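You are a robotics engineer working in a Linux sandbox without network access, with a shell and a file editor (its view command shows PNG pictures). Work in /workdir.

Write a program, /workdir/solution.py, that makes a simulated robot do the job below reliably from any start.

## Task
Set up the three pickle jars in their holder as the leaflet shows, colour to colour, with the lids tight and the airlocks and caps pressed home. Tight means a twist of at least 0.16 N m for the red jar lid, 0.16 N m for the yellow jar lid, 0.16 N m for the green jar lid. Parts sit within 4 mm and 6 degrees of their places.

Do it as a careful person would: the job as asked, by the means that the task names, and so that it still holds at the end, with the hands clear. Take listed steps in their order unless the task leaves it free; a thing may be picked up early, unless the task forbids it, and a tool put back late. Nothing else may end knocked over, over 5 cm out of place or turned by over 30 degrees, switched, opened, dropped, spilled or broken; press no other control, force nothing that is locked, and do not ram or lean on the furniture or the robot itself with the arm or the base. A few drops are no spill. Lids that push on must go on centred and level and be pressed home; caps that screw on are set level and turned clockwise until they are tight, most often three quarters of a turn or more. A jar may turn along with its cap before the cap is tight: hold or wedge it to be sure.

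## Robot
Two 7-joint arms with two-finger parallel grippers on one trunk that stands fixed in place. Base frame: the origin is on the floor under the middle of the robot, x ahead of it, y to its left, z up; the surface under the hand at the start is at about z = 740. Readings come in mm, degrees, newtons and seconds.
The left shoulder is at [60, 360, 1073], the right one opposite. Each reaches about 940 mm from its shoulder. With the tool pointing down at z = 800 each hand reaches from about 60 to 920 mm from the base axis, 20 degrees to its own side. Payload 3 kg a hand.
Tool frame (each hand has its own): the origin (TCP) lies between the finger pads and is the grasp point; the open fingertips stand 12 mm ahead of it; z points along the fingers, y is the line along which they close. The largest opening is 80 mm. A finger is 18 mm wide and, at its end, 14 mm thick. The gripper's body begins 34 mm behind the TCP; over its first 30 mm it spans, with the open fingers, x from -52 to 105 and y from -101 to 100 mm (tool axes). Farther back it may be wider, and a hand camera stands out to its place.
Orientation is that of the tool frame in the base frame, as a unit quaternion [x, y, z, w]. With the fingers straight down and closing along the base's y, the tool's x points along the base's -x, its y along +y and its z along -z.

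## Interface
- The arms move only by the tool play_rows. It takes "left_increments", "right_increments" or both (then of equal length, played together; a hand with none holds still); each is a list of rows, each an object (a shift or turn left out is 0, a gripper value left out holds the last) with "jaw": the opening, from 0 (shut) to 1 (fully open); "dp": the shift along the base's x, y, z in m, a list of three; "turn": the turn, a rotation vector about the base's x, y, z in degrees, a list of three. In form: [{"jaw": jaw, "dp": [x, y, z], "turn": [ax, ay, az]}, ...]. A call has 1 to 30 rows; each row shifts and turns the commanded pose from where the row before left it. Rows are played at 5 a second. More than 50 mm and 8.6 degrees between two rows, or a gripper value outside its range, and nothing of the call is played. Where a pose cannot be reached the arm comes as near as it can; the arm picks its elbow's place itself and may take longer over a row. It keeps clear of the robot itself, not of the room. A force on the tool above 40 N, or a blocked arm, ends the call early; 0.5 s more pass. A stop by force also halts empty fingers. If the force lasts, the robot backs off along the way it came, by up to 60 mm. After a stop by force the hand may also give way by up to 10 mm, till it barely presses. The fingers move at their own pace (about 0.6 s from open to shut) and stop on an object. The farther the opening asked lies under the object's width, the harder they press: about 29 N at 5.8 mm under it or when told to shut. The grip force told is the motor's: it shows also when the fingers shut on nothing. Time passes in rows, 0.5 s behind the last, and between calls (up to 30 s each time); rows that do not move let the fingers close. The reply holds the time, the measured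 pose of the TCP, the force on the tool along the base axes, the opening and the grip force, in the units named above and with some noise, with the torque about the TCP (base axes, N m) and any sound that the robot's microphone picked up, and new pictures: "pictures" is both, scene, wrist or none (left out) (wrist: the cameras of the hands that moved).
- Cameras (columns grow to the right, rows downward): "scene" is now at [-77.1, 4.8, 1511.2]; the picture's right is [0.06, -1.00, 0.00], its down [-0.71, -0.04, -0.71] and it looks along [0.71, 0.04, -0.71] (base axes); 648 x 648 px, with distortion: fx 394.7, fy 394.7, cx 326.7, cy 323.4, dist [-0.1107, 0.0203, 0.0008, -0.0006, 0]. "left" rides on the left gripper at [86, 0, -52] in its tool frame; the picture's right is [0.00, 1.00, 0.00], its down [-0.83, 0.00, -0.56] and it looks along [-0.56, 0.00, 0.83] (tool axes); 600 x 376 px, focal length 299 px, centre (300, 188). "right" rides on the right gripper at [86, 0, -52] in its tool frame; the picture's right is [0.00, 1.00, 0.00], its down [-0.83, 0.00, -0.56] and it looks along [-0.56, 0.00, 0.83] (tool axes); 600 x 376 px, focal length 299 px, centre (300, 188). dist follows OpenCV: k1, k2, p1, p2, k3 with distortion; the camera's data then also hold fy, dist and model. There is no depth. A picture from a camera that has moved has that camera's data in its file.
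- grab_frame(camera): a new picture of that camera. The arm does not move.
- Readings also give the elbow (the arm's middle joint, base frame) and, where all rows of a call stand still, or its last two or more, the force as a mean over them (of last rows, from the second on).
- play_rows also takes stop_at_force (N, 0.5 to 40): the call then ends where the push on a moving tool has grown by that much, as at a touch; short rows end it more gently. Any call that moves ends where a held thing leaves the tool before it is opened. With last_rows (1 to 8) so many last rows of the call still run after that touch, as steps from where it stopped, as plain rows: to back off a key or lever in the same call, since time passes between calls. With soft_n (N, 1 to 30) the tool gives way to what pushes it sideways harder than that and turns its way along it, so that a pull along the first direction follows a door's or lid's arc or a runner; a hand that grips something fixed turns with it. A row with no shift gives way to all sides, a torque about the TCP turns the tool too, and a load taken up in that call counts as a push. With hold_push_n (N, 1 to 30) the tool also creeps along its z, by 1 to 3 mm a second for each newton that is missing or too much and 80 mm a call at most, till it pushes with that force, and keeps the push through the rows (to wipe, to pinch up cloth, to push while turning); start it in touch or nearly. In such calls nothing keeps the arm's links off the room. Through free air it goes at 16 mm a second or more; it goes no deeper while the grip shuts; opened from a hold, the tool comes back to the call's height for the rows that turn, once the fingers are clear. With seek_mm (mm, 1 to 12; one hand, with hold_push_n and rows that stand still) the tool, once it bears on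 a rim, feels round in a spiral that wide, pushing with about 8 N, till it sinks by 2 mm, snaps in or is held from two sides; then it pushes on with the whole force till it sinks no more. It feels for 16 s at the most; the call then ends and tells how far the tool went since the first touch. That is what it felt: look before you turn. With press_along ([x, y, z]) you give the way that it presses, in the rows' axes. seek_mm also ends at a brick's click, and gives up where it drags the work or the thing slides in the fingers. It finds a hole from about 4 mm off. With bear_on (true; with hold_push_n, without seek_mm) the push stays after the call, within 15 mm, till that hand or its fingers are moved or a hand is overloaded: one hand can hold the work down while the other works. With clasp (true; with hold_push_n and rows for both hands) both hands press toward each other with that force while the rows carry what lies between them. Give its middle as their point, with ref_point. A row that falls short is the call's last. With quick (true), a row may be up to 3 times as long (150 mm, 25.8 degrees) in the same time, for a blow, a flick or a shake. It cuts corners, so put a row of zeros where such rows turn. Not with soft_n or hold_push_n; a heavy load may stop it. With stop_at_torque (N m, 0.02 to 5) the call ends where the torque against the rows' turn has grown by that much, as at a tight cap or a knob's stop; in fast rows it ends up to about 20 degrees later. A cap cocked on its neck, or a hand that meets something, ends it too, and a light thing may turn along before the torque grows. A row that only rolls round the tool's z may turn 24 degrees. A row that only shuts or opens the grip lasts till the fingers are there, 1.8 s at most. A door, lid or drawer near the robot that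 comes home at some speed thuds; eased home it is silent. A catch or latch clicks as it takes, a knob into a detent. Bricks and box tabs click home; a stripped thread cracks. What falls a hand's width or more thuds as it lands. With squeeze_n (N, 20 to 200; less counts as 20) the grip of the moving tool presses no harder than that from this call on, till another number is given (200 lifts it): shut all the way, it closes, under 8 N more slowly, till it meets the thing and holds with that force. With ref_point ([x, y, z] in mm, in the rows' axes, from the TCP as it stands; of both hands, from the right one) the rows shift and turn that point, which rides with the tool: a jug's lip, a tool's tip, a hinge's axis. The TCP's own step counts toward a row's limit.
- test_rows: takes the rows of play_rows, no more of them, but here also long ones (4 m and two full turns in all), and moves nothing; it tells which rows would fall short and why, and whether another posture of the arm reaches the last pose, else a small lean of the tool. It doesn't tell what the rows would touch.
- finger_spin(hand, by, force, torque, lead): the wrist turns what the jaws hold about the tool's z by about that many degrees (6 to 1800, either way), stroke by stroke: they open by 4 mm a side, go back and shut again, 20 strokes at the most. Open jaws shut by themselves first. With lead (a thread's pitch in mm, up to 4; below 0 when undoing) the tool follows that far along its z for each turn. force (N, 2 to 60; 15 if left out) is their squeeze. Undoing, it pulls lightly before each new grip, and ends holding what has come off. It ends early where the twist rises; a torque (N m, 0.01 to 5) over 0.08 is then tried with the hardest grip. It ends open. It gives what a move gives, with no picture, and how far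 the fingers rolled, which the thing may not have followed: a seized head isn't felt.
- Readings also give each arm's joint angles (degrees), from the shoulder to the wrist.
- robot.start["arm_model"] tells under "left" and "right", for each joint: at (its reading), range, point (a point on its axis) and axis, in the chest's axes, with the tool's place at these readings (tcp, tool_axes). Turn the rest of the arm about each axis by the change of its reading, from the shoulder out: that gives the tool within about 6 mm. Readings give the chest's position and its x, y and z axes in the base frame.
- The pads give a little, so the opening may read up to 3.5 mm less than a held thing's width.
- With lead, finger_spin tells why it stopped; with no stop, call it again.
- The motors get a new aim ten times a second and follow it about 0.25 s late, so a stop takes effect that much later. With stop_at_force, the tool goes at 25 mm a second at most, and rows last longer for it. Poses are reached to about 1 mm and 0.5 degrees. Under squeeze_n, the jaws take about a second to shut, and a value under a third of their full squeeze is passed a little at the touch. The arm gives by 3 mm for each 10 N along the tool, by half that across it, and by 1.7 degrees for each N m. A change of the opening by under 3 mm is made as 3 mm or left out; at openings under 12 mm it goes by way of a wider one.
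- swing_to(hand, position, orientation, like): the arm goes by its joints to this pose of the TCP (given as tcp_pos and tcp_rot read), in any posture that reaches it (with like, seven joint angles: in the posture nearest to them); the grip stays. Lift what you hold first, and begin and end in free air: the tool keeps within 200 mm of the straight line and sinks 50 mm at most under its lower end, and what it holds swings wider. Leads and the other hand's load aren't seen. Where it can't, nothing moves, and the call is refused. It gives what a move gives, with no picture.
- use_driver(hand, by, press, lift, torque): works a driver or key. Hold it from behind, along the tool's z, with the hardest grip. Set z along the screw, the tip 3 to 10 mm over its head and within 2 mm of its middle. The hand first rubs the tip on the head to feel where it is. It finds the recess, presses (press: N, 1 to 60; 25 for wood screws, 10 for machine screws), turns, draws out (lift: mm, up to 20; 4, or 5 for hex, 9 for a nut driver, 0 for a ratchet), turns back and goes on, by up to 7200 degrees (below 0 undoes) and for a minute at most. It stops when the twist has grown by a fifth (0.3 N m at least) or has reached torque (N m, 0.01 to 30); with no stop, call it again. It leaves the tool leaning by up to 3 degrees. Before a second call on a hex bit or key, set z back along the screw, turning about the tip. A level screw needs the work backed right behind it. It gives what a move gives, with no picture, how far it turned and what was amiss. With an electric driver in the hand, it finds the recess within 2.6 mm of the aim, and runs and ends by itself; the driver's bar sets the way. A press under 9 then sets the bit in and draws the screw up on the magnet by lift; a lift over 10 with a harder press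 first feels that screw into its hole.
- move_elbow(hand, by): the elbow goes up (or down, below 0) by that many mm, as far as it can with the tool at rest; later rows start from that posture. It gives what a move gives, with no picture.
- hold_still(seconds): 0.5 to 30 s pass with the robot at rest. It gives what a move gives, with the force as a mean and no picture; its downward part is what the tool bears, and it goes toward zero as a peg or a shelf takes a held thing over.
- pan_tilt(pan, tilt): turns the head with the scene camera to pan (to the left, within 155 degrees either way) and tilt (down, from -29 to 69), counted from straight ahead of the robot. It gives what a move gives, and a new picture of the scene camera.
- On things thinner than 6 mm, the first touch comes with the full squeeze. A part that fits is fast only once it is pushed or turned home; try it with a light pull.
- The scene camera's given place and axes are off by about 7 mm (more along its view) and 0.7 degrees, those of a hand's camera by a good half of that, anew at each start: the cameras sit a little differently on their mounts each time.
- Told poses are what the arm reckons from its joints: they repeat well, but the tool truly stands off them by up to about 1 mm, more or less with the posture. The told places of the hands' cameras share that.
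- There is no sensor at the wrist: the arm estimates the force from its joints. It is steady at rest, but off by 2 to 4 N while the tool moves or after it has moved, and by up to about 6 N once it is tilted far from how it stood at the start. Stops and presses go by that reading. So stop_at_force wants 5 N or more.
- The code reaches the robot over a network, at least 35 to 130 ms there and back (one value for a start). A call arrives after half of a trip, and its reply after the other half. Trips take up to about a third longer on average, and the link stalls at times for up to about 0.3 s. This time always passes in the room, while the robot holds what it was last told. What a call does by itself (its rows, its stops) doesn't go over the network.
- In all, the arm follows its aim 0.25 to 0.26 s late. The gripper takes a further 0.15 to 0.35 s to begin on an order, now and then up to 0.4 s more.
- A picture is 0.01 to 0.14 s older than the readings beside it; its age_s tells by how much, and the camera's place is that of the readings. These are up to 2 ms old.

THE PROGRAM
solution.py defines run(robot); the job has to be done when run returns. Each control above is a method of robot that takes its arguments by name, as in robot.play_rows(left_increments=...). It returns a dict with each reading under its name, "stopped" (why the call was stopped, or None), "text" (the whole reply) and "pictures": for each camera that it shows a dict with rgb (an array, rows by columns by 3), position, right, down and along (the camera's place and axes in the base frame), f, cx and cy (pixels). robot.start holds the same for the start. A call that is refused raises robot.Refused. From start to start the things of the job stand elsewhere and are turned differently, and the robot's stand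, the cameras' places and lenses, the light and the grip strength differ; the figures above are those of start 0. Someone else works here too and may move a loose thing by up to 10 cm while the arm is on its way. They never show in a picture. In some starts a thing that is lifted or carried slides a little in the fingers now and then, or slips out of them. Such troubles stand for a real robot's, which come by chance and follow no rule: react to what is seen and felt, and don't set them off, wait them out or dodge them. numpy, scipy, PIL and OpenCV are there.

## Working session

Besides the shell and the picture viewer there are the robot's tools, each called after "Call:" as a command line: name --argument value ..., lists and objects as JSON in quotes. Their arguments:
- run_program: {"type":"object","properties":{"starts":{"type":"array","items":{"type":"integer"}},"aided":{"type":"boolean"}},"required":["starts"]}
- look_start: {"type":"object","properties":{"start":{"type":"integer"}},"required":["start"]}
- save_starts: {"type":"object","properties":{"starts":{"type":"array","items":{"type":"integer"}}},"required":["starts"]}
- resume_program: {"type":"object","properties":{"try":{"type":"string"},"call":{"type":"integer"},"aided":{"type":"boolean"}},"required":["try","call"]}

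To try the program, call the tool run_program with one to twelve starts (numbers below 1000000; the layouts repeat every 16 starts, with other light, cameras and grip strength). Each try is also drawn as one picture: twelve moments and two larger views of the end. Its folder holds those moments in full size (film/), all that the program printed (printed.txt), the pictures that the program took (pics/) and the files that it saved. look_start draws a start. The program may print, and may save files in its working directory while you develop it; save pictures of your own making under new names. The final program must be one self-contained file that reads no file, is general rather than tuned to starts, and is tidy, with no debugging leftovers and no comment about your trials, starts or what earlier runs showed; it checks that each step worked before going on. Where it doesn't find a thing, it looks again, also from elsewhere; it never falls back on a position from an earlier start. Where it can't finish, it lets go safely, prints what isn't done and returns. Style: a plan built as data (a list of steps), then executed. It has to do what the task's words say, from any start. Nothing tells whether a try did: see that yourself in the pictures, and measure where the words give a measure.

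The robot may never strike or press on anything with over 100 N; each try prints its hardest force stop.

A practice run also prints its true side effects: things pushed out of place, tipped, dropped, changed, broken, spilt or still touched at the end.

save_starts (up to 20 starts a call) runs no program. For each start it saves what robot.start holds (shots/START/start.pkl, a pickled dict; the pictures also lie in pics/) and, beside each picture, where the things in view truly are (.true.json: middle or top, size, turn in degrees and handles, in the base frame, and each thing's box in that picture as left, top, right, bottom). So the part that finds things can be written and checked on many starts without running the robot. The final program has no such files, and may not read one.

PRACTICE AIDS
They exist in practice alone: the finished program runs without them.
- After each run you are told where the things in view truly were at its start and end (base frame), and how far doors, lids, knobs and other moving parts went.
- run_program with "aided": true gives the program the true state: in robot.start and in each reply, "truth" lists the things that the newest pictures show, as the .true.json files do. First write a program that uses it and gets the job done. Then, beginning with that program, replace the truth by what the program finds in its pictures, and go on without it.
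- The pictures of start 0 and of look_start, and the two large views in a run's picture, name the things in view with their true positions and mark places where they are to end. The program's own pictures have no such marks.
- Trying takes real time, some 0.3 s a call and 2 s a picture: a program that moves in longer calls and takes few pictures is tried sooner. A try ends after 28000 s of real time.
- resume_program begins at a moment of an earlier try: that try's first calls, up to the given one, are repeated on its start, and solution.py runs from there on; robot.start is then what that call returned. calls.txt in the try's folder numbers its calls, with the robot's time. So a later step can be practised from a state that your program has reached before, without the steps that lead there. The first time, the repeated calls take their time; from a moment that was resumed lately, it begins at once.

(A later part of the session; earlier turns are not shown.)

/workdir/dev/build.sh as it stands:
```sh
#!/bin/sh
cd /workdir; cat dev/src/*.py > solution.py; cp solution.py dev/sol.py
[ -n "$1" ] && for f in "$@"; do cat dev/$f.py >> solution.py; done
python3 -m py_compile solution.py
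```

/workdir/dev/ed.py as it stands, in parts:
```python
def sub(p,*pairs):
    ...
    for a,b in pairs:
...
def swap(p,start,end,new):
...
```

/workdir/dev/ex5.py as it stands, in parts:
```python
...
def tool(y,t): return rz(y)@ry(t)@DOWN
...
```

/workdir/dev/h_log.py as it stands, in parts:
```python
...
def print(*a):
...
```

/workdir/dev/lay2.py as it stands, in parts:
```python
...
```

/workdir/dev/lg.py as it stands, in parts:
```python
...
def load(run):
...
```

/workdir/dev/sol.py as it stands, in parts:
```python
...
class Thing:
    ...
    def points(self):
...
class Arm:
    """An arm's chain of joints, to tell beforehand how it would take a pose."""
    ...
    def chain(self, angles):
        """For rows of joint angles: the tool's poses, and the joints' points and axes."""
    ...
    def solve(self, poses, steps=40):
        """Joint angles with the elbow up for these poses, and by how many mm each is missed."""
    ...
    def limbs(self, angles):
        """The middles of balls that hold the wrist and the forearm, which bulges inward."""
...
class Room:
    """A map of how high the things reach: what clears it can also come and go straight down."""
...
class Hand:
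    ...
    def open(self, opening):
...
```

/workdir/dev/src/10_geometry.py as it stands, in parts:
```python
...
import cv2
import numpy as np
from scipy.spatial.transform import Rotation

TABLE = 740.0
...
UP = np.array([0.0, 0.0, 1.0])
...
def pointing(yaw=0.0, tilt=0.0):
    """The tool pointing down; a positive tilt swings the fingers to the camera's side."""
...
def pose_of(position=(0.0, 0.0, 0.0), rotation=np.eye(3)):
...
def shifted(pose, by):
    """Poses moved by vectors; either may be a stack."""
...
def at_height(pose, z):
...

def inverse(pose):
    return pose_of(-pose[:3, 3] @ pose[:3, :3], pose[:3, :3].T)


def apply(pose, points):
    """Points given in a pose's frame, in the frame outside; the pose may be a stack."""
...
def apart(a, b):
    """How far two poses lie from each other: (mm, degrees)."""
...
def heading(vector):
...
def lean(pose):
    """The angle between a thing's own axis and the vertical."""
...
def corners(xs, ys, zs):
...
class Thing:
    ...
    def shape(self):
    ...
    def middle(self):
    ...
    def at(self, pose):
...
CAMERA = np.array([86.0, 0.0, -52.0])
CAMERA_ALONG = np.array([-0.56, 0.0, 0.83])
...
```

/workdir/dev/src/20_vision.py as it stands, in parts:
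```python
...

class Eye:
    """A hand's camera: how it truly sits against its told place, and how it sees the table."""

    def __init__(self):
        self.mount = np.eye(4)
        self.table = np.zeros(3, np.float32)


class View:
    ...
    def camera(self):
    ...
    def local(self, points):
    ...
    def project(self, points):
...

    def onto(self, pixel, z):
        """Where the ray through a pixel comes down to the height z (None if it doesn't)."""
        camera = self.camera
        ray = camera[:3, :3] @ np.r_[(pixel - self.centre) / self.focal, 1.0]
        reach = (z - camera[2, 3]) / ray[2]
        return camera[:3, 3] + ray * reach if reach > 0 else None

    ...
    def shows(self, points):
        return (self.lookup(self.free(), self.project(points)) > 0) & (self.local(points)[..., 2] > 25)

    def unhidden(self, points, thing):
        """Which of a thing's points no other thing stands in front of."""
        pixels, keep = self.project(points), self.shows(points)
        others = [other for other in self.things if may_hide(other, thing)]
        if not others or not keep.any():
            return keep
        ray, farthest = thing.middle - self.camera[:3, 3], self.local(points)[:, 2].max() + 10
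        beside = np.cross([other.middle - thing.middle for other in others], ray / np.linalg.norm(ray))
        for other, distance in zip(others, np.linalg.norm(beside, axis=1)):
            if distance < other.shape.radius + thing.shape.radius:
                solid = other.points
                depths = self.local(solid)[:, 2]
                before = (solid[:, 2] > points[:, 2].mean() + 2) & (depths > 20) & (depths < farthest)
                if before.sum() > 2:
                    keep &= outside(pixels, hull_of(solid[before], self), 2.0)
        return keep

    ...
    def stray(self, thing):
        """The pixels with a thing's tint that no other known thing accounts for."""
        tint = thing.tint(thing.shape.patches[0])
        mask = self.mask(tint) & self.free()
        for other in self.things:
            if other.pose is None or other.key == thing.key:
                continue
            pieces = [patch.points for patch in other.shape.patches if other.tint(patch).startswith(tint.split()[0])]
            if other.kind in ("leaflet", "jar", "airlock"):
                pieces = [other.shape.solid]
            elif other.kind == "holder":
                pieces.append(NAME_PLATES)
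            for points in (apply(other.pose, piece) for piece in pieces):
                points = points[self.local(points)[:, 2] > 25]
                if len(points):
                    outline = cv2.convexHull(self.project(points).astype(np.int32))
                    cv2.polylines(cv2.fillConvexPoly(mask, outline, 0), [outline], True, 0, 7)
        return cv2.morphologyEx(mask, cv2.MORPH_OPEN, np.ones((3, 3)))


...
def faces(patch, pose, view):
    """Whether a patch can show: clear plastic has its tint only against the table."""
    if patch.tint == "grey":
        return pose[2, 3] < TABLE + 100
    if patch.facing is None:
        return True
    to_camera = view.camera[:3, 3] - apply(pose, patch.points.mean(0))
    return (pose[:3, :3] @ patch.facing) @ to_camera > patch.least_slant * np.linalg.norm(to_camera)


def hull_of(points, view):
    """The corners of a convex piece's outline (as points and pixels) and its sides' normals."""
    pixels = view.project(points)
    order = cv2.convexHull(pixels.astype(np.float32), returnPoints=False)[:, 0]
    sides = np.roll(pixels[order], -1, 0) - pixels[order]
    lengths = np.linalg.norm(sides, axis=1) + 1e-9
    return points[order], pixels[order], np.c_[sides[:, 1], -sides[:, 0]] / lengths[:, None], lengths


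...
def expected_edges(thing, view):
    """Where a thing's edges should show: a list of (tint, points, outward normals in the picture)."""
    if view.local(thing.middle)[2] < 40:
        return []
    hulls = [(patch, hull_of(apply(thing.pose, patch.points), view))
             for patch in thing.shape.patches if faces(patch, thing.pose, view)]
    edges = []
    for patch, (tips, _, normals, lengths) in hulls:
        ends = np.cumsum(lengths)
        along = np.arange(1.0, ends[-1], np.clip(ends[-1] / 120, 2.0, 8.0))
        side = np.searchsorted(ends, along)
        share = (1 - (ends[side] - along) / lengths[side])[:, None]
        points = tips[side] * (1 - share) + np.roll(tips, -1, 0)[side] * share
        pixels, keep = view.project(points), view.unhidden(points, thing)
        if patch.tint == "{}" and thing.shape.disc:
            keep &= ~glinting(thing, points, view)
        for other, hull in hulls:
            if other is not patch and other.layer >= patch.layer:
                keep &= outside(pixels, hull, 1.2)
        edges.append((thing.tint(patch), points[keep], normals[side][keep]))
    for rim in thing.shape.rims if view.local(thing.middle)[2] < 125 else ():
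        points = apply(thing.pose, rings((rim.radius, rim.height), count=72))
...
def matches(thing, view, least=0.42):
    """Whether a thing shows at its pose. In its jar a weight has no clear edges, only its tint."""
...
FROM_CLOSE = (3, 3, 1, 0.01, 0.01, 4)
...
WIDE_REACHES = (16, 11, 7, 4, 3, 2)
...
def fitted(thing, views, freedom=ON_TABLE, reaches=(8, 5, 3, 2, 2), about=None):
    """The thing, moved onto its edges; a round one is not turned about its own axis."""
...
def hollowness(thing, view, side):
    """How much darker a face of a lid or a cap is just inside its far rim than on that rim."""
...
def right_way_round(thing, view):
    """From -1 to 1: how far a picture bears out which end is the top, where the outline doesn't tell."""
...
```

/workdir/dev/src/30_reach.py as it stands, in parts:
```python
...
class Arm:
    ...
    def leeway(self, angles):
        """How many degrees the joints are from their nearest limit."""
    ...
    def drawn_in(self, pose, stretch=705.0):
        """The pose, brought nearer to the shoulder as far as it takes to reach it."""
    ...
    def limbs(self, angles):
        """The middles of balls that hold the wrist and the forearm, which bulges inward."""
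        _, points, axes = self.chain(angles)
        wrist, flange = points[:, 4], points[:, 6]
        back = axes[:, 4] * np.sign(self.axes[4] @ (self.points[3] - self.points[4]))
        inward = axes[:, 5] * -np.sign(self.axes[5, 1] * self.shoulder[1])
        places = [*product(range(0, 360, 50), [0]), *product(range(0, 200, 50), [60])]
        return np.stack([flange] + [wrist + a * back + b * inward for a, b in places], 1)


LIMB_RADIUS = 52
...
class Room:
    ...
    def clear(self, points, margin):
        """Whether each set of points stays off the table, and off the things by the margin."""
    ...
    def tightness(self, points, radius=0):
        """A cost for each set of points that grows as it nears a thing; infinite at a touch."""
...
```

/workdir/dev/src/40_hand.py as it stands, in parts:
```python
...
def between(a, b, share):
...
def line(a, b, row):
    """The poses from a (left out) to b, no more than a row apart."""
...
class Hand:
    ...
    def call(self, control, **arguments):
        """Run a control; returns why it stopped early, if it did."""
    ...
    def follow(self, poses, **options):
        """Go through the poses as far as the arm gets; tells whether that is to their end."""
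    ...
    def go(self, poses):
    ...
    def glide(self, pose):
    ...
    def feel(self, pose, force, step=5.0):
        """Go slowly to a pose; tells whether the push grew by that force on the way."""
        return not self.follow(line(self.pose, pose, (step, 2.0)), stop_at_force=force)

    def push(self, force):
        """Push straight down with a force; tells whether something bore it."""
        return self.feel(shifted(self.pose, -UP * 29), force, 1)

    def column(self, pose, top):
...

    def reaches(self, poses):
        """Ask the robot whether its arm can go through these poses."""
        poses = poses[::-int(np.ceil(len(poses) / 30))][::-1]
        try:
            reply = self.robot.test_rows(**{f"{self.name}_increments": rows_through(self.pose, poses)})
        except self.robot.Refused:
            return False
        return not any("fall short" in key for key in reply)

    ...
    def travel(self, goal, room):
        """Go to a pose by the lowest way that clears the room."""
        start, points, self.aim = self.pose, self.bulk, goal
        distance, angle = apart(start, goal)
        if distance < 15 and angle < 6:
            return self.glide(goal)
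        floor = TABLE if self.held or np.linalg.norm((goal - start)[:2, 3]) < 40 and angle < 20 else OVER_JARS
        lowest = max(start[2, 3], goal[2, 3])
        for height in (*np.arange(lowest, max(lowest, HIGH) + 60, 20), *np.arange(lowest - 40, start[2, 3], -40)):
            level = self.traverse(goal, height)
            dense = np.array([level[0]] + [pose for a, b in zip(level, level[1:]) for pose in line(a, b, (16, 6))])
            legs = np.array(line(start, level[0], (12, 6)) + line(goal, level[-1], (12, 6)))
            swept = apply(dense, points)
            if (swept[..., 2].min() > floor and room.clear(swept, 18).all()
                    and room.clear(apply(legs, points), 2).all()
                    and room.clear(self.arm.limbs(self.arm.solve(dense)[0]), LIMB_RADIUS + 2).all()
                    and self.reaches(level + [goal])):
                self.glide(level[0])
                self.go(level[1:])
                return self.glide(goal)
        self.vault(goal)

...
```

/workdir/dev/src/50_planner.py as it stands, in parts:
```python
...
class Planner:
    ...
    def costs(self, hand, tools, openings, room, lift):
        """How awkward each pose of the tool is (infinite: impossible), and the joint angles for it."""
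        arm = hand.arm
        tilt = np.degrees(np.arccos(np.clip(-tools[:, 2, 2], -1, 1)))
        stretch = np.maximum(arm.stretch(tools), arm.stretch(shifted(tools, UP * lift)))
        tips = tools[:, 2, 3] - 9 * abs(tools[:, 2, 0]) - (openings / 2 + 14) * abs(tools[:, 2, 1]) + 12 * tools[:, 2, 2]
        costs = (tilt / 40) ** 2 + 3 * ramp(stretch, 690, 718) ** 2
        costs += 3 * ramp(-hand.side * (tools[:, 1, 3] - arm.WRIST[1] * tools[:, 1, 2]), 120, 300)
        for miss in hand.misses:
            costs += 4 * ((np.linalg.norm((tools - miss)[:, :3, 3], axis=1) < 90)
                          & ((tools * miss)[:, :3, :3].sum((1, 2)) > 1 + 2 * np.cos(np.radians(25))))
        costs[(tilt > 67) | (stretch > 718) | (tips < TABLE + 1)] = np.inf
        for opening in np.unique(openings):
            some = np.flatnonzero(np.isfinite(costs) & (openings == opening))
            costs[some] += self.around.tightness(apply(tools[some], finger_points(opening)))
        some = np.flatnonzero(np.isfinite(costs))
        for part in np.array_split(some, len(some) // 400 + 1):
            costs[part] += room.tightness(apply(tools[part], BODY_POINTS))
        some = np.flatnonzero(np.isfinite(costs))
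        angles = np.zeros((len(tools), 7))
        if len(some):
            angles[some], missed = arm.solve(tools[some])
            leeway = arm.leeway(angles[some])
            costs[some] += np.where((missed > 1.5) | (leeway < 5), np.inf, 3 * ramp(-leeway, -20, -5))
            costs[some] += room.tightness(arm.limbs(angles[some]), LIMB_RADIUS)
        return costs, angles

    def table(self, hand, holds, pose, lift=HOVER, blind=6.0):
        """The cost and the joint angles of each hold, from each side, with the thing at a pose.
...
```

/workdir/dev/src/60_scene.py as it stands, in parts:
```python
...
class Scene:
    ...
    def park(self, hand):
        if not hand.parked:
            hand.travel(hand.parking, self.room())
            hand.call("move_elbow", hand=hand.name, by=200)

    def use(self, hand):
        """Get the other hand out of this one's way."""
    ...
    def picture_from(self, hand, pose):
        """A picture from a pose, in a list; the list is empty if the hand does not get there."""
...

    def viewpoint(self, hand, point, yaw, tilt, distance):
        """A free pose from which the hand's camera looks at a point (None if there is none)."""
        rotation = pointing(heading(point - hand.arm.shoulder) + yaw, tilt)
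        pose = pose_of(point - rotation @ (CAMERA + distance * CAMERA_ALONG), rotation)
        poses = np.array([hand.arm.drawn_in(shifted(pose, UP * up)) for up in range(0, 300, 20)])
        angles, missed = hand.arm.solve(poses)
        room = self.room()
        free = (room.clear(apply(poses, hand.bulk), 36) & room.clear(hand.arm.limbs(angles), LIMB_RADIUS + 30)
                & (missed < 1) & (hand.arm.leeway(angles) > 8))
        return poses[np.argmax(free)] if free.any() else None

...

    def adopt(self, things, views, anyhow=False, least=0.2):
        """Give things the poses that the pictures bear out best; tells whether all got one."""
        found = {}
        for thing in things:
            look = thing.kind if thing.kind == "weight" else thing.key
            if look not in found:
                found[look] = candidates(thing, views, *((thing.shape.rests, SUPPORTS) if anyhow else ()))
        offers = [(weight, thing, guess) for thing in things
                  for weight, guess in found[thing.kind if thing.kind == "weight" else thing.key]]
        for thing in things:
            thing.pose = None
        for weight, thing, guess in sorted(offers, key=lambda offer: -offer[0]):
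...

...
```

```bash
cd /workdir; cat dev/ev15.py; cat dev/mkresume.py | head -40
```

```text
# offline: whole plan on the surveyed layouts
from lay2 import *
import time
class Dry(Job):
    def relay(self,part,move):
        self.log(part,move); part.pose=move.spot; self.out[-1]+='>%d,%d'%tuple(part.middle[:2])
    def take(self,part,move): self.last=part,move; return True
    def seat(self,hand):
        part,move=self.last
        self.log(part,move); part.pose=self.scene.home(part); part.placed=True
    def log(self,p,m): self.out.append('%s%s %s%.0f%s/%.1f'%(p.colour[0],p.kind[:3],m.hand.name[0],m.hold.slant,'s%d'%m.hold.skew if m.hold.skew else '',m.cost))
for s in map(int,sys.argv[1:]):
    J=Dry.__new__(Dry); J.scene=world(s); J.out=[]; t0=time.time(); J.make_room(); J.out.append('(%.0fs)'%(time.time()-t0))
    for k in ORDER:
        try: J.bring(J.scene.parts[k])
        except Trouble as e: J.out.append('FAIL %s'%e); p=J.scene.parts[k]; p.pose=J.scene.home(p); p.placed=True
    print(s,'%.0fs'%(time.time()-t0),' | '.join(J.out),flush=True)
# python3 dev/mkresume.py RUN START N  -> dev/h_resume.py that takes up the state of the view at call N (resume at N-1)
import sys,pickle,glob
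run,start,n=sys.argv[1],int(sys.argv[2]),int(sys.argv[3])
D=pickle.load(open(glob.glob(f'/workdir/runs/{run}*/log.pkl')[0],'rb')); d=[d for d in D['views'] if d['n']==n][0]
S=pickle.load(open(f'/workdir/shots/{start}/start.pkl','rb')); S.pop('pictures',None)
pickle.dump((D['eyes'],d['things'],S),open('/workdir/dev/resume.pkl','wb'))
open('/workdir/dev/h_resume.py','w').write('''
import base64
_eyes,_things,STATE['start']=pickle.loads(base64.b64decode(%r))
STATE['n']=%d
def _survey(S):
    for h in S.hands: h.eye.mount,h.eye.table=_eyes[h.name]
    for t in S.things:
        t.pose,t.placed=_things[t.key]; t.fast=t.placed
    for k in ORDER:
        if S.parts[k].placed: S.parts[k].pose=S.home(S.parts[k])
Scene.survey=_survey
'''%(__import__('base64').b64encode(pickle.dumps((D['eyes'],d['things'],S))),n-1))
```

```bash
cd /workdir
cat > solution.py <<'E'
def run(robot):
    s=robot.start
    print({k:s[k] for k in s if k.startswith('right_')})
    r=robot.test_rows(right_increments=[{'dp':[0,0,0.01]}]); print(r)
    r=robot.play_rows(right_increments=[{'dp':[0,0,0.02]}]*3,pictures='scene'); print({k:r[k] for k in r if k.startswith('right_')})
    r=robot.move_elbow(hand='right',by=200); print({k:r[k] for k in r if k.startswith('right_')})
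    r=robot.play_rows(right_increments=[{'dp':[0,0,-0.005]}]*14,stop_at_force=8,pictures='scene'); print({k:r[k] for k in r if k.startswith('right_')},r['stopped'])
E
sed -n 150,160p runs/022_start109/trace.txt | cut -c1-200
```

```text
 580.8 #371     ['heard: snap']
 580.8 #371     feel 29.0 touch (1.4,-0.8,27.7) z 926.2
 583.0 #374    seated yellow airlock ag 0.00/91 err (-1.0,0.7,0.0) lean 0.0/0 fast True
 583.0 #374 STEP press the red airlock into its lid
 583.0 #374   take red airlock (779.5,-148.8,756.0) right slant 90 skew -30 cost 12.7 to (471.8,-231.8,756.0) lean 90
 601.2 #380    recheck True red airlock ag 0.91/182 err (-0.4,-2.1,0.0) lean 90.0/90
 604.0 #382     STOP play_rows stopped in row 6 (right hand): the arm was blocked (forearm on something outside); the commanded pose is now the measured one
 604.0 #382     feel 8.0 touch (5.9,2.3,39.7) z 801.6
 605.1 #383 !! press the red airlock into its lid: the hand met something over the red airlock
 605.1 #383 STEP press the red airlock into its lid
 605.1 #383    SEARCH red airlock
```

Call:
resume_program --try "022_start109" --call 382 --aided true

```text
start 109: the program ran to its end; ended at 610 s after 4 calls; force stops 0; side effects: none; picture: runs/023_start109/film.png
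truly, at the start (base frame, mm): oak jar holder middle [632.0, -14.0, 757.0], turned -92.0 degrees; red label jar middle [686.0, 198.0, 799.0], turned 13.0 degrees; glass weight middle [690.0, 379.0, 753.0], turned -20.0 degrees; yellow label jar middle [481.0, 266.0, 799.0], turned -98.0 degrees; glass weight middle [549.0, 373.0, 753.0], turned -60.0 degrees; green label jar middle [752.0, 107.0, 799.0], turned 166.0 degrees; glass weight middle [424.0, 16.0, 753.0], turned -71.0 degrees; red jar lid middle [643.0, -487.0, 750.0], turned 84.0 degrees; red airlock middle [780.0, -147.0, 756.0], turned 105.0 degrees; red airlock cap middle [535.0, -153.0, 746.0], turned 74.0 degrees; yellow jar lid middle [518.0, -63.0, 750.0], turned 11.0 degrees; yellow airlock middle [399.0, -282.0, 756.0], turned 161.0 degrees; yellow airlock cap middle [653.0, -282.0, 746.0], turned 2.0 degrees; green jar lid middle [826.0, -298.0, 750.0], turned 104.0 degrees; green airlock middle [767.0, -39.0, 756.0], turned 65.0 degrees; green airlock cap middle [557.0, -217.0, 746.0], turned -96.0 degrees
truly, at the end (base frame, mm): oak jar holder middle [632.0, -13.0, 757.0], turned -93.0 degrees; red label jar middle [636.0, 81.0, 808.0], turned -2.0 degrees; glass weight middle [627.0, -108.0, 846.0], turned -64.0 degrees; yellow label jar middle [632.0, -14.0, 808.0], turned -93.0 degrees; glass weight middle [636.0, 81.0, 846.0], turned -89.0 degrees; green label jar middle [628.0, -108.0, 808.0], turned 178.0 degrees; glass weight middle [632.0, -13.0, 846.0], turned -59.0 degrees; red jar lid middle [636.0, 81.0, 865.0], turned 37.0 degrees; red airlock middle [780.0, -147.0, 756.0], turned 105.0 degrees; red airlock cap middle [535.0, -153.0, 746.0], turned 74.0 degrees; yellow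 jar lid middle [632.0, -14.0, 865.0], turned -22.0 degrees; yellow airlock middle [632.0, -14.0, 908.0], turned -47.0 degrees; yellow airlock cap middle [653.0, -282.0, 746.0], turned 2.0 degrees; green jar lid middle [628.0, -108.0, 865.0], turned 44.0 degrees; green airlock middle [637.0, -372.0, 756.0], turned 120.0 degrees; green airlock cap middle [557.0, -217.0, 746.0], turned -96.0 degrees
, 58.0, 118.0], 'yaw': 178.0, 'tilt': 0, 'foot_top_z': [749.0, 867.0]}, {'name': 'glass weight', 'centre': [632.0, -13.0, 846.0], 'size': [43.0, 43.0, 27.0], 'yaw': -59.0, 'tilt': 0, 'foot_top_z': [833.0, 860.0]}, {'name': 'red jar lid', 'centre': [636.0, 81.0, 865.0], 'size': [59.0, 59.0, 20.0], 'yaw': 37.0, 'tilt': 0, 'foot_top_z': [855.0, 874.0]}, {'name': 'red airlock', 'centre': [780.0, -147.0, 756.0], 'size': [32.0, 32.0, 90.0], 'yaw': 105.0, 'tilt': 90, 'foot_top_z': [740.0, 772.0]}, {'name': 'red airlock cap', 'centre': [535.0, -153.0, 746.0], 'size': [38.0, 38.0, 13.0], 'yaw': 74.0, 'tilt': 0, 'foot_top_z': [740.0, 753.0]}, {'name': 'yellow jar lid', 'centre': [632.0, -14.0, 865.0], 'size': [59.0, 59.0, 20.0], 'yaw': -22.0, 'tilt': 0, 'foot_top_z': [855.0, 874.0]}, {'name': 'yellow airlock', 'centre': [632.0, -14.0, 908.0], 'size': [32.0, 32.0, 90.0], 'yaw': -47.0, 'tilt': 0, 'foot_top_z': [863.0, 953.0]}, {'name': 'yellow airlock cap', 'centre': [653.0, -282.0, 746.0], 'size': [38.0, 38.0, 13.0], 'yaw': 2.0, 'tilt': 0, 'foot_top_z': [740.0, 753.0]}, {'name': 'green jar lid', 'centre': [628.0, -108.0, 865.0], 'size': [59.0, 59.0, 20.0], 'yaw': 44.0, 'tilt': 0, 'foot_top_z': [855.0, 875.0]}, {'name': 'green airlock', 'centre': [637.0, -372.0, 756.0], 'size': [32.0, 32.0, 90.0], 'yaw': 120.0, 'tilt': 90, 'foot_top_z': [736.0, 776.0]}, {'name': 'green airlock cap', 'centre':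 [557.0, -217.0, 746.0], 'size': [38.0, 38.0, 13.0], 'yaw': -96.0, 'tilt': 0, 'foot_top_z': [740.0, 753.0]}], 'pictures': {}}
{'right_tcp_pos': [778.8, -129.1, 860.6], 'right_tcp_rot': [0.919, -0.381, 0.075, -0.062], 'right_ft_force': [0.4, -0.8, -1.2], 'right_torque': [0.19, 0.02, -0.11], 'right_width': 59.5, 'right_gripper_force': 0.1, 'right_joint angles': [51.3, 57.4, -45.2, 82.1, 49.3, 48.8, -141.6], 'right_elbow': [292.1, -164.1, 1195.0]}
{'right_tcp_pos': [779.1, -129.0, 861.8], 'right_tcp_rot': [0.919, -0.381, 0.076, -0.062], 'right_ft_force': [0.5, -1.4, 0.6], 'right_torque': [0.13, 0.15, -0.01], 'right_width': 59.5, 'right_gripper_force': 0.1, 'right_joint angles': [32.0, 47.4, -17.6, 84.4, 18.9, 39.8, -127.4], 'right_elbow': [316.0, -229.9, 1229.2]}
{'right_tcp_pos': [779.0, -128.4, 791.8], 'right_tcp_rot': [0.919, -0.381, 0.075, -0.062], 'right_ft_force': [1.0, 0.6, 1.2], 'right_torque': [-0.08, 0.08, 0.04], 'right_width': 59.5, 'right_gripper_force': 0.0, 'right_joint angles': [29.9, 54.6, -14.7, 82.1, 19.5, 34.4, -127.8], 'right_elbow': [334.1, -227.0, 1191.1]} None
```

```bash
cd /workdir; head -c 1500 runs/023_start109/printed.txt; echo
cd dev; sh build.sh; cat > /tmp/a.py <<'E'
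import sys; sys.path.insert(0,'/workdir/dev')
from lg import *
import re,ast
V=load('022_start109'); v=[v for v in V if v.n==380][0]
S=pickle.load(open('/workdir/shots/109/start.pkl','rb')); arm=Arm(S,'right')
room=Room(v.things)
first=ast.literal_eval(open('/workdir/runs/023_start109/printed.txt').readline())
for name,a in (('blocked',first['right_joint angles']),('raised',[29.9, 54.6, -14.7, 82.1, 19.5, 34.4, -127.8])):
    a=np.radians([a]); T,P,A=arm.chain(a); L=arm.limbs(a)
    print(name,np.degrees(a).round(),'ik',np.degrees(arm.solve(T)[0]).round())
    for lab,LL in (('real',L[0]),('ik',arm.limbs(arm.solve(T)[0])[0])):
        d=[(np.linalg.norm(t.points[:,None]-LL,axis=2).min(),t.name,np.linalg.norm(t.points[:,None]-LL,axis=2).min(0).argmin()) for t in v.things if t.pose is not None]
        print('  ',lab,[(round(x),n,k) for x,n,k in sorted(d)[:3]])
E
python3 /tmp/a.py
```

```text
{'right_tcp_pos': [779.1, -128.0, 801.2], 'right_tcp_rot': [0.92, -0.38, 0.075, -0.062], 'right_ft_force': [0.5, -0.5, 1.2], 'right_torque': [0.0, 0.04, -0.03], 'right_width': 59.5, 'right_gripper_force': 0.1, 'right_joint angles': [48.9, 62.8, -41.6, 79.8, 51.8, 44.7, -142.7], 'right_elbow': [305.0, -163.0, 1162.0]}
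{'stopped': None, 'text': 'every row is in reach', 'every row is in reach': '', 'truth': [{'name': 'oak jar holder', 'centre': [632.0, -13.0, 757.0], 'size': [296.0, 96.0, 34.0], 'yaw': -93.0, 'tilt': 0, 'foot_top_z': [740.0, 774.0]}, {'name': 'red label jar', 'centre': [636.0, 81.0, 808.0], 'size': [58.0, 58.0, 118.0], 'yaw': -2.0, 'tilt': 0, 'foot_top_z': [749.0, 867.0]}, {'name': 'glass weight', 'centre': [627.0, -108.0, 846.0], 'size': [43.0, 43.0, 27.0], 'yaw': -64.0, 'tilt': 0, 'foot_top_z': [833.0, 860.0]}, {'name': 'yellow label jar', 'centre': [632.0, -14.0, 808.0], 'size': [58.0, 58.0, 118.0], 'yaw': -93.0, 'tilt': 0, 'foot_top_z': [749.0, 867.0]}, {'name': 'glass weight', 'centre': [636.0, 81.0, 846.0], 'size': [43.0, 43.0, 27.0], 'yaw': -89.0, 'tilt': 0, 'foot_top_z': [833.0, 860.0]}, {'name': 'green label jar', 'centre': [628.0, -108.0, 808.0], 'size': [58.0, 58.0, 118.0], 'yaw': 178.0, 'tilt': 0, 'foot_top_z': [749.0, 867.0]}, {'name': 'glass weight', 'centre': [632.0, -13.0, 846.0], 'size': [43.0, 43.0, 27.0], 'yaw': -59.0, 'tilt': 0, 'foot_top_z': [833.0, 860.0]}, {'name': 'red jar lid', 'centre': [636.0, 81.0, 865.0], 'size': [59.0, 59.0, 20.0], Traceback (most recent call last):
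  File "/tmp/a.py", line 5, in <module>
    S=pickle.load(open('/workdir/shots/109/start.pkl','rb')); arm=Arm(S,'right')
                  ~~~~^^^^^^^^^^^^^^^^^^^^^^^^^^^^^^^^^^^^^
FileNotFoundError: [Errno 2] No such file or directory: '/workdir/shots/109/start.pkl'
```

Call:
save_starts --starts '[109,113,115]'

```text
shots/109: start.pkl, pics/000_scene.true.json, pics/000_right.true.json, pics/000_left.true.json
shots/113: start.pkl, pics/000_scene.true.json, pics/000_right.true.json, pics/000_left.true.json
shots/115: start.pkl, pics/000_scene.true.json, pics/000_right.true.json, pics/000_left.true.json
```

```bash
cd /workdir/dev; python3 /tmp/a.py
```

```text
blocked [[  49.   63.  -42.   80.   52.   45. -143.]] ik [[  18.   52.   -0.   83.   -0.   34. -117.]]
   real [(63, 'yellow airlock', np.int64(9)), (111, 'green lid', np.int64(0)), (115, 'green jar', np.int64(0))]
   ik [(88, 'yellow airlock', np.int64(9)), (111, 'green lid', np.int64(0)), (115, 'green jar', np.int64(0))]
raised [[  30.   55.  -15.   82.   20.   34. -128.]] ik [[  18.   53.   -0.   83.   -0.   33. -117.]]
   real [(69, 'yellow airlock', np.int64(9)), (107, 'green lid', np.int64(9)), (112, 'green jar', np.int64(0))]
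   ik [(84, 'yellow airlock', np.int64(9)), (104, 'green lid', np.int64(9)), (111, 'green jar', np.int64(9))]
```

```bash
cd /workdir/dev; cat > /tmp/e1.py <<'E'
import sys; sys.path.insert(0,'/workdir/dev')
from ed import *
sub('10_geometry.py',
('import numpy as np\n','import numpy as np\nfrom numpy.linalg import inv as inverse\n'),
('''def inverse(pose):
    return pose_of(-pose[:3, 3] @ pose[:3, :3], pose[:3, :3].T)


''',''))
sub('20_vision.py',
('''    """The corners of a convex piece's outline (as points and pixels) and its sides' normals."""
    pixels = view.project(points)
''','''    """The corners of a convex piece's outline (as points and pixels) and its sides' normals."""
    points = view.in_front(points)
    pixels = view.project(points)
'''),
('''    def onto(self, pixel, z):''','''    def in_front(self, points):
        """The corners of a convex piece, cut off where it comes too near to the camera."""
        depths = self.local(points)[:, 2] - NEAREST
        if depths.min() >= 0 or depths.max() <= 0:
            return points
        front, back = (pairs.ravel() for pairs in np.meshgrid(np.flatnonzero(depths > 0), np.flatnonzero(depths <= 0)))
        share = (depths[front] / (depths[front] - depths[back]))[:, None]
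        return np.r_[points[depths > 0], points[front] * (1 - share) + points[back] * share]

    def onto(self, pixel, z):'''),
('''class Eye:''','''NEAREST = 20.0                     # the least depth at which a camera sees anything


class Eye:'''),
('''(self.local(points)[..., 2] > 25)''','''(self.local(points)[..., 2] > NEAREST + 5)'''),
('''(depths > 20) & (depths < farthest)''','''(depths > NEAREST) & (depths < farthest)'''),
('''                points = points[self.local(points)[:, 2] > 25]
''','''                points = points[self.local(points)[:, 2] > NEAREST]
'''),
('''        share = (1 - (ends[side] - along) / lengths[side])[:, None]
        points = tips[side] * (1 - share) + np.roll(tips, -1, 0)[side] * share
''','''        share = ((ends[side] - along) / lengths[side])[:, None]
        first, last = tips[side], np.roll(tips, -1, 0)[side]
        weights = share * view.local(last)[:, 2:], (1 - share) * view.local(first)[:, 2:]
        points = (first * weights[0] + last * weights[1]) / (weights[0] + weights[1])
'''),
('''             for patch in thing.shape.patches if faces(patch, thing.pose, view)]
''','''             for patch in thing.shape.patches if faces(patch, thing.pose, view)]
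'''),
('''    """Whether a patch can show: clear plastic has its tint only against the table."""
''','''    """Whether a patch can show: clear plastic has its tint only against the table."""
    if view.local(apply(pose, patch.points))[:, 2].max() <= NEAREST:
        return False
'''))
sub('30_reach.py',
('''        places = [*product(range(0, 360, 50), [0]), *product(range(0, 200, 50), [60])]
''','''        places = [*product(range(0, 360, 50), [0]), (0, 76), (50, 72), (100, 60), (150, 50)]
'''))
sub('40_hand.py',
('''        """Go slowly to a pose; tells whether the push grew by that force on the way."""
        return not self.follow(line(self.pose, pose, (step, 2.0)), stop_at_force=force)
''','''        """Go slowly to a pose, and slower yet at the end; tells whether the push grew by that force."""
        near = between(pose, self.pose, 12 / max(apart(self.pose, pose)[0], 12))
        poses = line(self.pose, near, (step, 2.0)) + line(near, pose, (min(step, 2.0), 2.0))
        return not self.follow(poses, stop_at_force=force)
'''),
('''        return self.feel(shifted(self.pose, -UP * 29), force, 1)
''','''        return self.feel(shifted(self.pose, -UP * 28), force, 1)
'''),
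('''    def reaches(self, poses):''','''    def lift_elbow(self):
        """The arm picks its elbow's place itself; bring it up again if it has sagged."""
        angles = np.r_[[self.angles], self.arm.solve(self.pose[None])[0]]
        present, highest = self.arm.chain(angles)[1][:, 3, 2]
        if present < highest - 15:
            self.call("move_elbow", hand=self.name, by=200)

    def reaches(self, poses):'''),
('''LIMB_RADIUS + 2).all()
                    and self.reaches(level + [goal])):
                self.glide(level[0])
                self.go(level[1:])
''','''LIMB_RADIUS + 30).all()
                    and self.reaches(level + [goal])):
                self.glide(level[0])
                self.go(level[1:])
                self.lift_elbow()
'''))
sub('50_planner.py',
('''            costs[some] += room.tightness(arm.limbs(angles[some]), LIMB_RADIUS)
''','''            limbs = arm.limbs(angles[some])
            costs[some] += room.tightness(limbs, LIMB_RADIUS) + 2 * ~room.clear(limbs, LIMB_RADIUS + 30)
'''))
sub('60_scene.py',
('''            hand.call("move_elbow", hand=hand.name, by=200)
''',''))
swap('60_scene.py','    def viewpoint(','    def adopt(','''    def viewpoint(self, hand, point, stance, earlier):
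        """A free pose, as near to a stance as may be, from which the hand's camera sees a point anew."""
        (yaw, tilt, distance), room = stance, self.room()
        changes = corners((0, -30, 30, -60, 60), (0, -15, -30), range(0, 300, 20))
        rotations = [pointing(heading(point - hand.arm.shoulder) + yaw + more[0], tilt + more[1]) for more in changes]
        poses = np.array([hand.arm.drawn_in(pose_of(point + UP * up - turn @ (CAMERA + distance * CAMERA_ALONG), turn))
                          for turn, up in zip(rotations, changes[:, 2])])
        angles, missed = hand.arm.solve(poses)
        free = (room.clear(apply(poses, hand.bulk), 36) & room.clear(hand.arm.limbs(angles), LIMB_RADIUS + 30)
                & (missed < 1) & (hand.arm.leeway(angles) > 8))
        sights = apply(poses, CAMERA[None]) - point
        hidden = ~room.clear(point + sights * np.linspace(45 / distance, 1, 30)[:, None], 0)
        costs = abs(changes) @ (1 / 30, 1 / 15, 1 / 20) + 4 * hidden
        for view in earlier:
            costs += 3 * (np.linalg.norm(point + sights[:, 0] - view.camera[:3, 3], axis=1) < 45)
        return poses[np.argmin(np.where(free, costs, np.inf))] if free.any() else None

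    def look_round(self, hand, point, stances):
        """Pictures of a point from several sides, each given as (yaw, tilt, distance)."""
        self.use(hand)
        if not hand.held:
            hand.open(80)
        views = []
        for stance in stances:
            pose = self.viewpoint(hand, point, stance, views)
            if pose is not None:
                views += self.picture_from(hand, pose)
        return views

''')
E
python3 /tmp/e1.py && sh build.sh && cat ev23.py && cat > ev27.py <<'E'
# hollow cue in hover views of all logs
from lg import *
import os
out=[]
for r in sorted(os.listdir('/workdir/runs')):
    if not os.path.exists(f'/workdir/runs/{r}/log.pkl') or r<'018': continue
    row=[]
    for v in load(r):
        if v.tag[-1] not in('take','let_go') or not v.truth: continue
        for t in v.things:
            if t.kind in('lid','cap') and t.pose is not None and not t.placed and np.linalg.norm((t.middle-v.tool[:3,3])[:2])<15 and v.tool[2,3]-t.middle[2]>40:
                f=fitted(t,[v],FROM_CLOSE,WIDE_REACHES)
                if not matches(f,v): continue
                f=t.at(at_height(f.pose,t.pose[2,3]))
                tr=[x for x in v.truth if x['name'].startswith(t.colour) and x['name'].endswith(t.kind)]
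                to=v.camera[:3,3]-f.middle; sl=f.pose[:3,2]@to/np.linalg.norm(to)
                row.append('%d%s%s %.0f/%s h%.2f'%(v.n,t.colour[0],t.kind[0],lean(t.pose),tr and tr[0]['tilt'],hollowness(f,v,sl))+('!' if right_way_round(f,v)<-.8 else ''))
    print(r,' | '.join(row),flush=True)
E
python3 ev27.py
```

```text
# free-pose identification over all logged triples of near views
from ev20 import *
import time
def triples(name):
    V=load(name); out=[]; i=0
    near=[v for v in V if 'look_round' in v.tag and ('search' in v.tag or '_shots' in v.tag or 'examine' in v.tag)]
    groups=[]
    for v in near:
        # aim point of the camera on the table
        P=v.onto(v.centre,TABLE+12); d=1e9 if P is None else np.linalg.norm(P-v.camera[:3,3])
        if d>290: continue
        if groups and v.n-groups[-1][-1][0].n<14 and np.linalg.norm(P-groups[-1][-1][1])<70 and len(groups[-1])<3: groups[-1].append((v,P))
        else: groups.append([(v,P)])
    return [g for g in groups if len(g)>=2]
def work(name):
    lines=[]; ims=[]
    for g in triples(name):
        views=[v for v,_ in g]; P=np.median([p for _,p in g],0); v=views[-1]
        T=[x for w in views for x in w.truth or [] if x['name'].split()[-1] in KINDS]
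        if not T: continue
        x=min(T,key=lambda x:np.linalg.norm(P[:2]-x['centre'][:2]))
        if np.linalg.norm(P[:2]-x['centre'][:2])>35: continue
        kind=x['name'].split()[-1]
        t=v.T[kind,x['name'].split()[0]] if kind!='weight' else min([t for t in v.things if t.kind=='weight'],key=lambda t:-1 if t.pose is None else np.linalg.norm(t.middle-x['centre']))
        t0=time.time(); S=sightings(t,views,Room([o for o in views[0].things if o.key!=t.key]))
        s='%s #%d %d %s tilt %d z %d | '%(name[4:],v.n,len(views),x['name'],x['tilt'],x['centre'][2])
        C=candidates(t,views,t.shape.rests,SUPPORTS); C=[c for c in C if np.linalg.norm(c[1].middle-P)<60]
        def d(f): return 'ev %.2f err %.1f lean %.0f way %.1f'%(evidence(f,views),np.linalg.norm(f.middle-x['centre']),lean(f.pose),sum(right_way_round(f,w) for w in views))
        s+=(d(C[0][1]) if C else 'none')+' | '
        S.sort(key=lambda p:np.linalg.norm(p-P))
        if S:
            f=max(tumbled(t,views,S[0]),key=lambda f:evidence(f,views))
            s+='%d sight %.0f '%(len(S),np.linalg.norm(S[0]-x['centre']))+d(f)
            f=at_rest(righted(f,views),views); s+=' -> %.0f %.1f'%(lean(f.pose),np.linalg.norm(f.middle-x['centre']))
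            if abs(lean(f.pose)-x['tilt'])>8 or np.linalg.norm(f.middle-x['centre'])>4: s+=' BAD'; ims+=[show(w,[f],.66) for w in views]+[np.zeros((248,396,3),np.uint8)]*(3-len(views))
        else: s+='no sighting BAD'
        lines.append(s+' %.0fs'%(time.time()-t0))
    return lines,ims
if __name__=='__main__':
    from multiprocessing import Pool
    ims=[]
    for lines,I in Pool(2).imap(work,[os.path.basename(r) for r in runs(sys.argv[1:])]):
        print('\n'.join(lines)); ims+=I
    if ims: sheet(ims[:24],6)
018_start101 225yl 0/0 h0.01 | 258rl 0/0 h0.00 | 289gl 0/0 h0.01 | 387yc 0/0 h0.00 | 412rc 0/0 h-0.00 | 435gc 0/0 h0.09
018_start102 219yl 0/0 h0.00 | 247rl 0/0 h-0.01 | 280gl 0/0 h0.02 | 374yc 0/0 h0.02 | 624yc 0/0 h-0.04 | 633yc 0/0 h-0.02 | 652rc 0/0 h-0.04 | 676gc 0/0 h0.18
018_start103 270yl 0/0 h0.01 | 298rl 0/0 h0.00 | 326gl 0/0 h0.01 | 433yc 0/0 h-0.01 | 453rc 0/0 h-0.02 | 478gc 0/0 h0.03
018_start104 260yl 0/0 h0.01 | 293rl 0/0 h0.02 | 328gl 0/0 h0.00
018_start105 404yl 0/0 h0.00 | 443rl 0/0 h0.01 | 481gl 0/0 h-0.00 | 667yc 0/0 h-0.01 | 687rc 0/0 h-0.00 | 712gc 0/0 h0.22 | 747gc 180/0 h0.27 | 760gc 90/90 h0.01 | 765gc 90/90 h0.01
018_start106 260yl 0/0 h0.01 | 292rl 0/0 h0.02 | 320gl 0/0 h0.01
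018_start107 293yl 0/0 h0.01 | 326rl 0/0 h0.02 | 358gl 0/0 h-0.00 | 500yc 0/0 h0.00 | 520rc 0/0 h-0.00 | 545gc 0/0 h0.07
018_start108 103rc 0/0 h-0.01 | 116rc 0/0 h-0.01 | 534yl 0/0 h-0.01 | 562rl 0/0 h0.00 | 590gl 0/0 h0.00
021_start102 132rc 0/0 h-0.02 | 146rc 90/90 h-0.01 | 201yc 0/0 h0.01 | 215yc 90/90 h0.00 | 241yc 90/90 h0.01 | 256yc 180/180 h0.62 | 305gc 0/0 h0.31! | 311gc 0/0 h0.29! | 393rl 0/0 h0.01 | 409rl 90/90 h-0.00 | 441rl 90/90 h0.00 | 518yl 90/90 h0.04 | 544yl 90/90 h0.00 | 546yl 90/90 h0.00 | 561yl 180/180 h0.19 | 606gl 0/0 h-0.00 | 620gl 90/90 h0.05 | 646gl 90/90 h0.01
021_start105 124rc 0/0 h0.00 | 141rc 90/90 h0.01 | 195yc 0/0 h0.00 | 210yc 90/90 h0.01 | 242yc 90/90 h0.26 | 256yc 180/180 h0.66 | 304gc 0/0 h-0.00 | 361gc 180/180 h1.12 | 635rl 0/0 h0.01
021_start108 124rc 0/0 h0.03 | 141rc 90/90 h-0.00 | 188yc 0/0 h0.01 | 203yc 90/90 h0.04 | 258gc 0/0 h0.28 | 273gc 90/90 h0.00 | 318rl 0/0 h-0.00 | 333rl 90/90 h0.10 | 386yl 0/0 h0.01 | 401yl 90/90 h0.02 | 446gl 0/0 h0.01 | 462gl 90/90 h-0.01 | 488gl 90/90 h0.03
022_start109 267yl 0/0 h0.01 | 301rl 0/0 h0.01 | 329gl 0/0 h0.00 | 618yc 0/0 h0.00 | 638rc 0/0 h-0.02 | 658gc 0/0 h0.10
022_start110 289yl 0/0 h0.01 | 322rl 0/0 h0.02 | 355gl 0/0 h0.01 | 580yc 0/0 h0.00 | 602rc 0/0 h0.01 | 628gc 0/0 h0.04
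022_start111 126rc 0/0 h-0.01 | 139rc 0/0 h0.06 | 268yl 0/0 h0.02 | 302rl 0/0 h0.00 | 334gl 0/0 h0.01 | 508yc 0/0 h-0.05 | 528rc 0/0 h0.07 | 554gc 0/0 h0.12
022_start112 110yc 0/0 h0.01 | 125yc 0/0 h0.00 | 131gc 0/0 h0.14 | 146gc 0/0 h0.09 | 275yl 0/0 h0.01 | 303rl 0/0 h0.00 | 331gl 0/0 h0.00 | 463yc 0/0 h0.00 | 489rc 0/0 h0.03 | 514gc 0/0 h0.04
022_start113 111gc 0/0 h0.09 | 125gc 0/0 h0.10 | 472yl 0/0 h0.00 | 500rl 0/0 h-0.00 | 528gl 0/0 h0.01 | 621yc 0/0 h0.00 | 641rc 0/0 h-0.02 | 706rc 29/180 h0.08 | 752rc 0/180 h0.92! | 762rc 0/180 h0.56! | 798rc 0/180 h0.73! | 807rc 0/180 h0.68! | 840rc 0/180 h0.83! | 845rc 0/180 h1.02! | 892rc 180/180 h0.47 | 908rc 90/90 h0.03 | 918rc 90/90 h0.06 | 963rc 180/180 h0.46 | 977rc 90/90 h0.11 | 987rc 90/90 h0.05 | 1024rc 0/0 h0.00 | 1068rc 0/0 h-0.00
022_start114 310yl 0/0 h0.01 | 338rl 0/0 h0.01 | 377gl 0/0 h0.01 | 470yc 0/0 h0.01 | 492rc 0/0 h0.02 | 518gc 0/0 h0.24
022_start115 299yl 0/0 h0.01 | 327rl 0/0 h-0.00 | 355gl 0/0 h0.02 | 545yc 0/0 h-0.02 | 578yc 0/0 h-0.00 | 583yc 0/0 h-0.00 | 642yc 0/0 h-0.02 | 651yc 0/0 h-0.00 | 693yc 0/0 h0.00 | 703yc 0/0 h-0.01 | 723yc 0/0 h-0.01 | 733yc 0/0 h0.03
022_start116 226yl 0/0 h0.01 | 254rl 0/0 h0.02 | 288gl 0/0 h0.01 | 498yc 0/0 h0.10 | 513yc 0/0 h0.01 | 518yc 0/0 h0.00 | 544rc 0/0 h0.04 | 569gc 0/0 h0.12
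```

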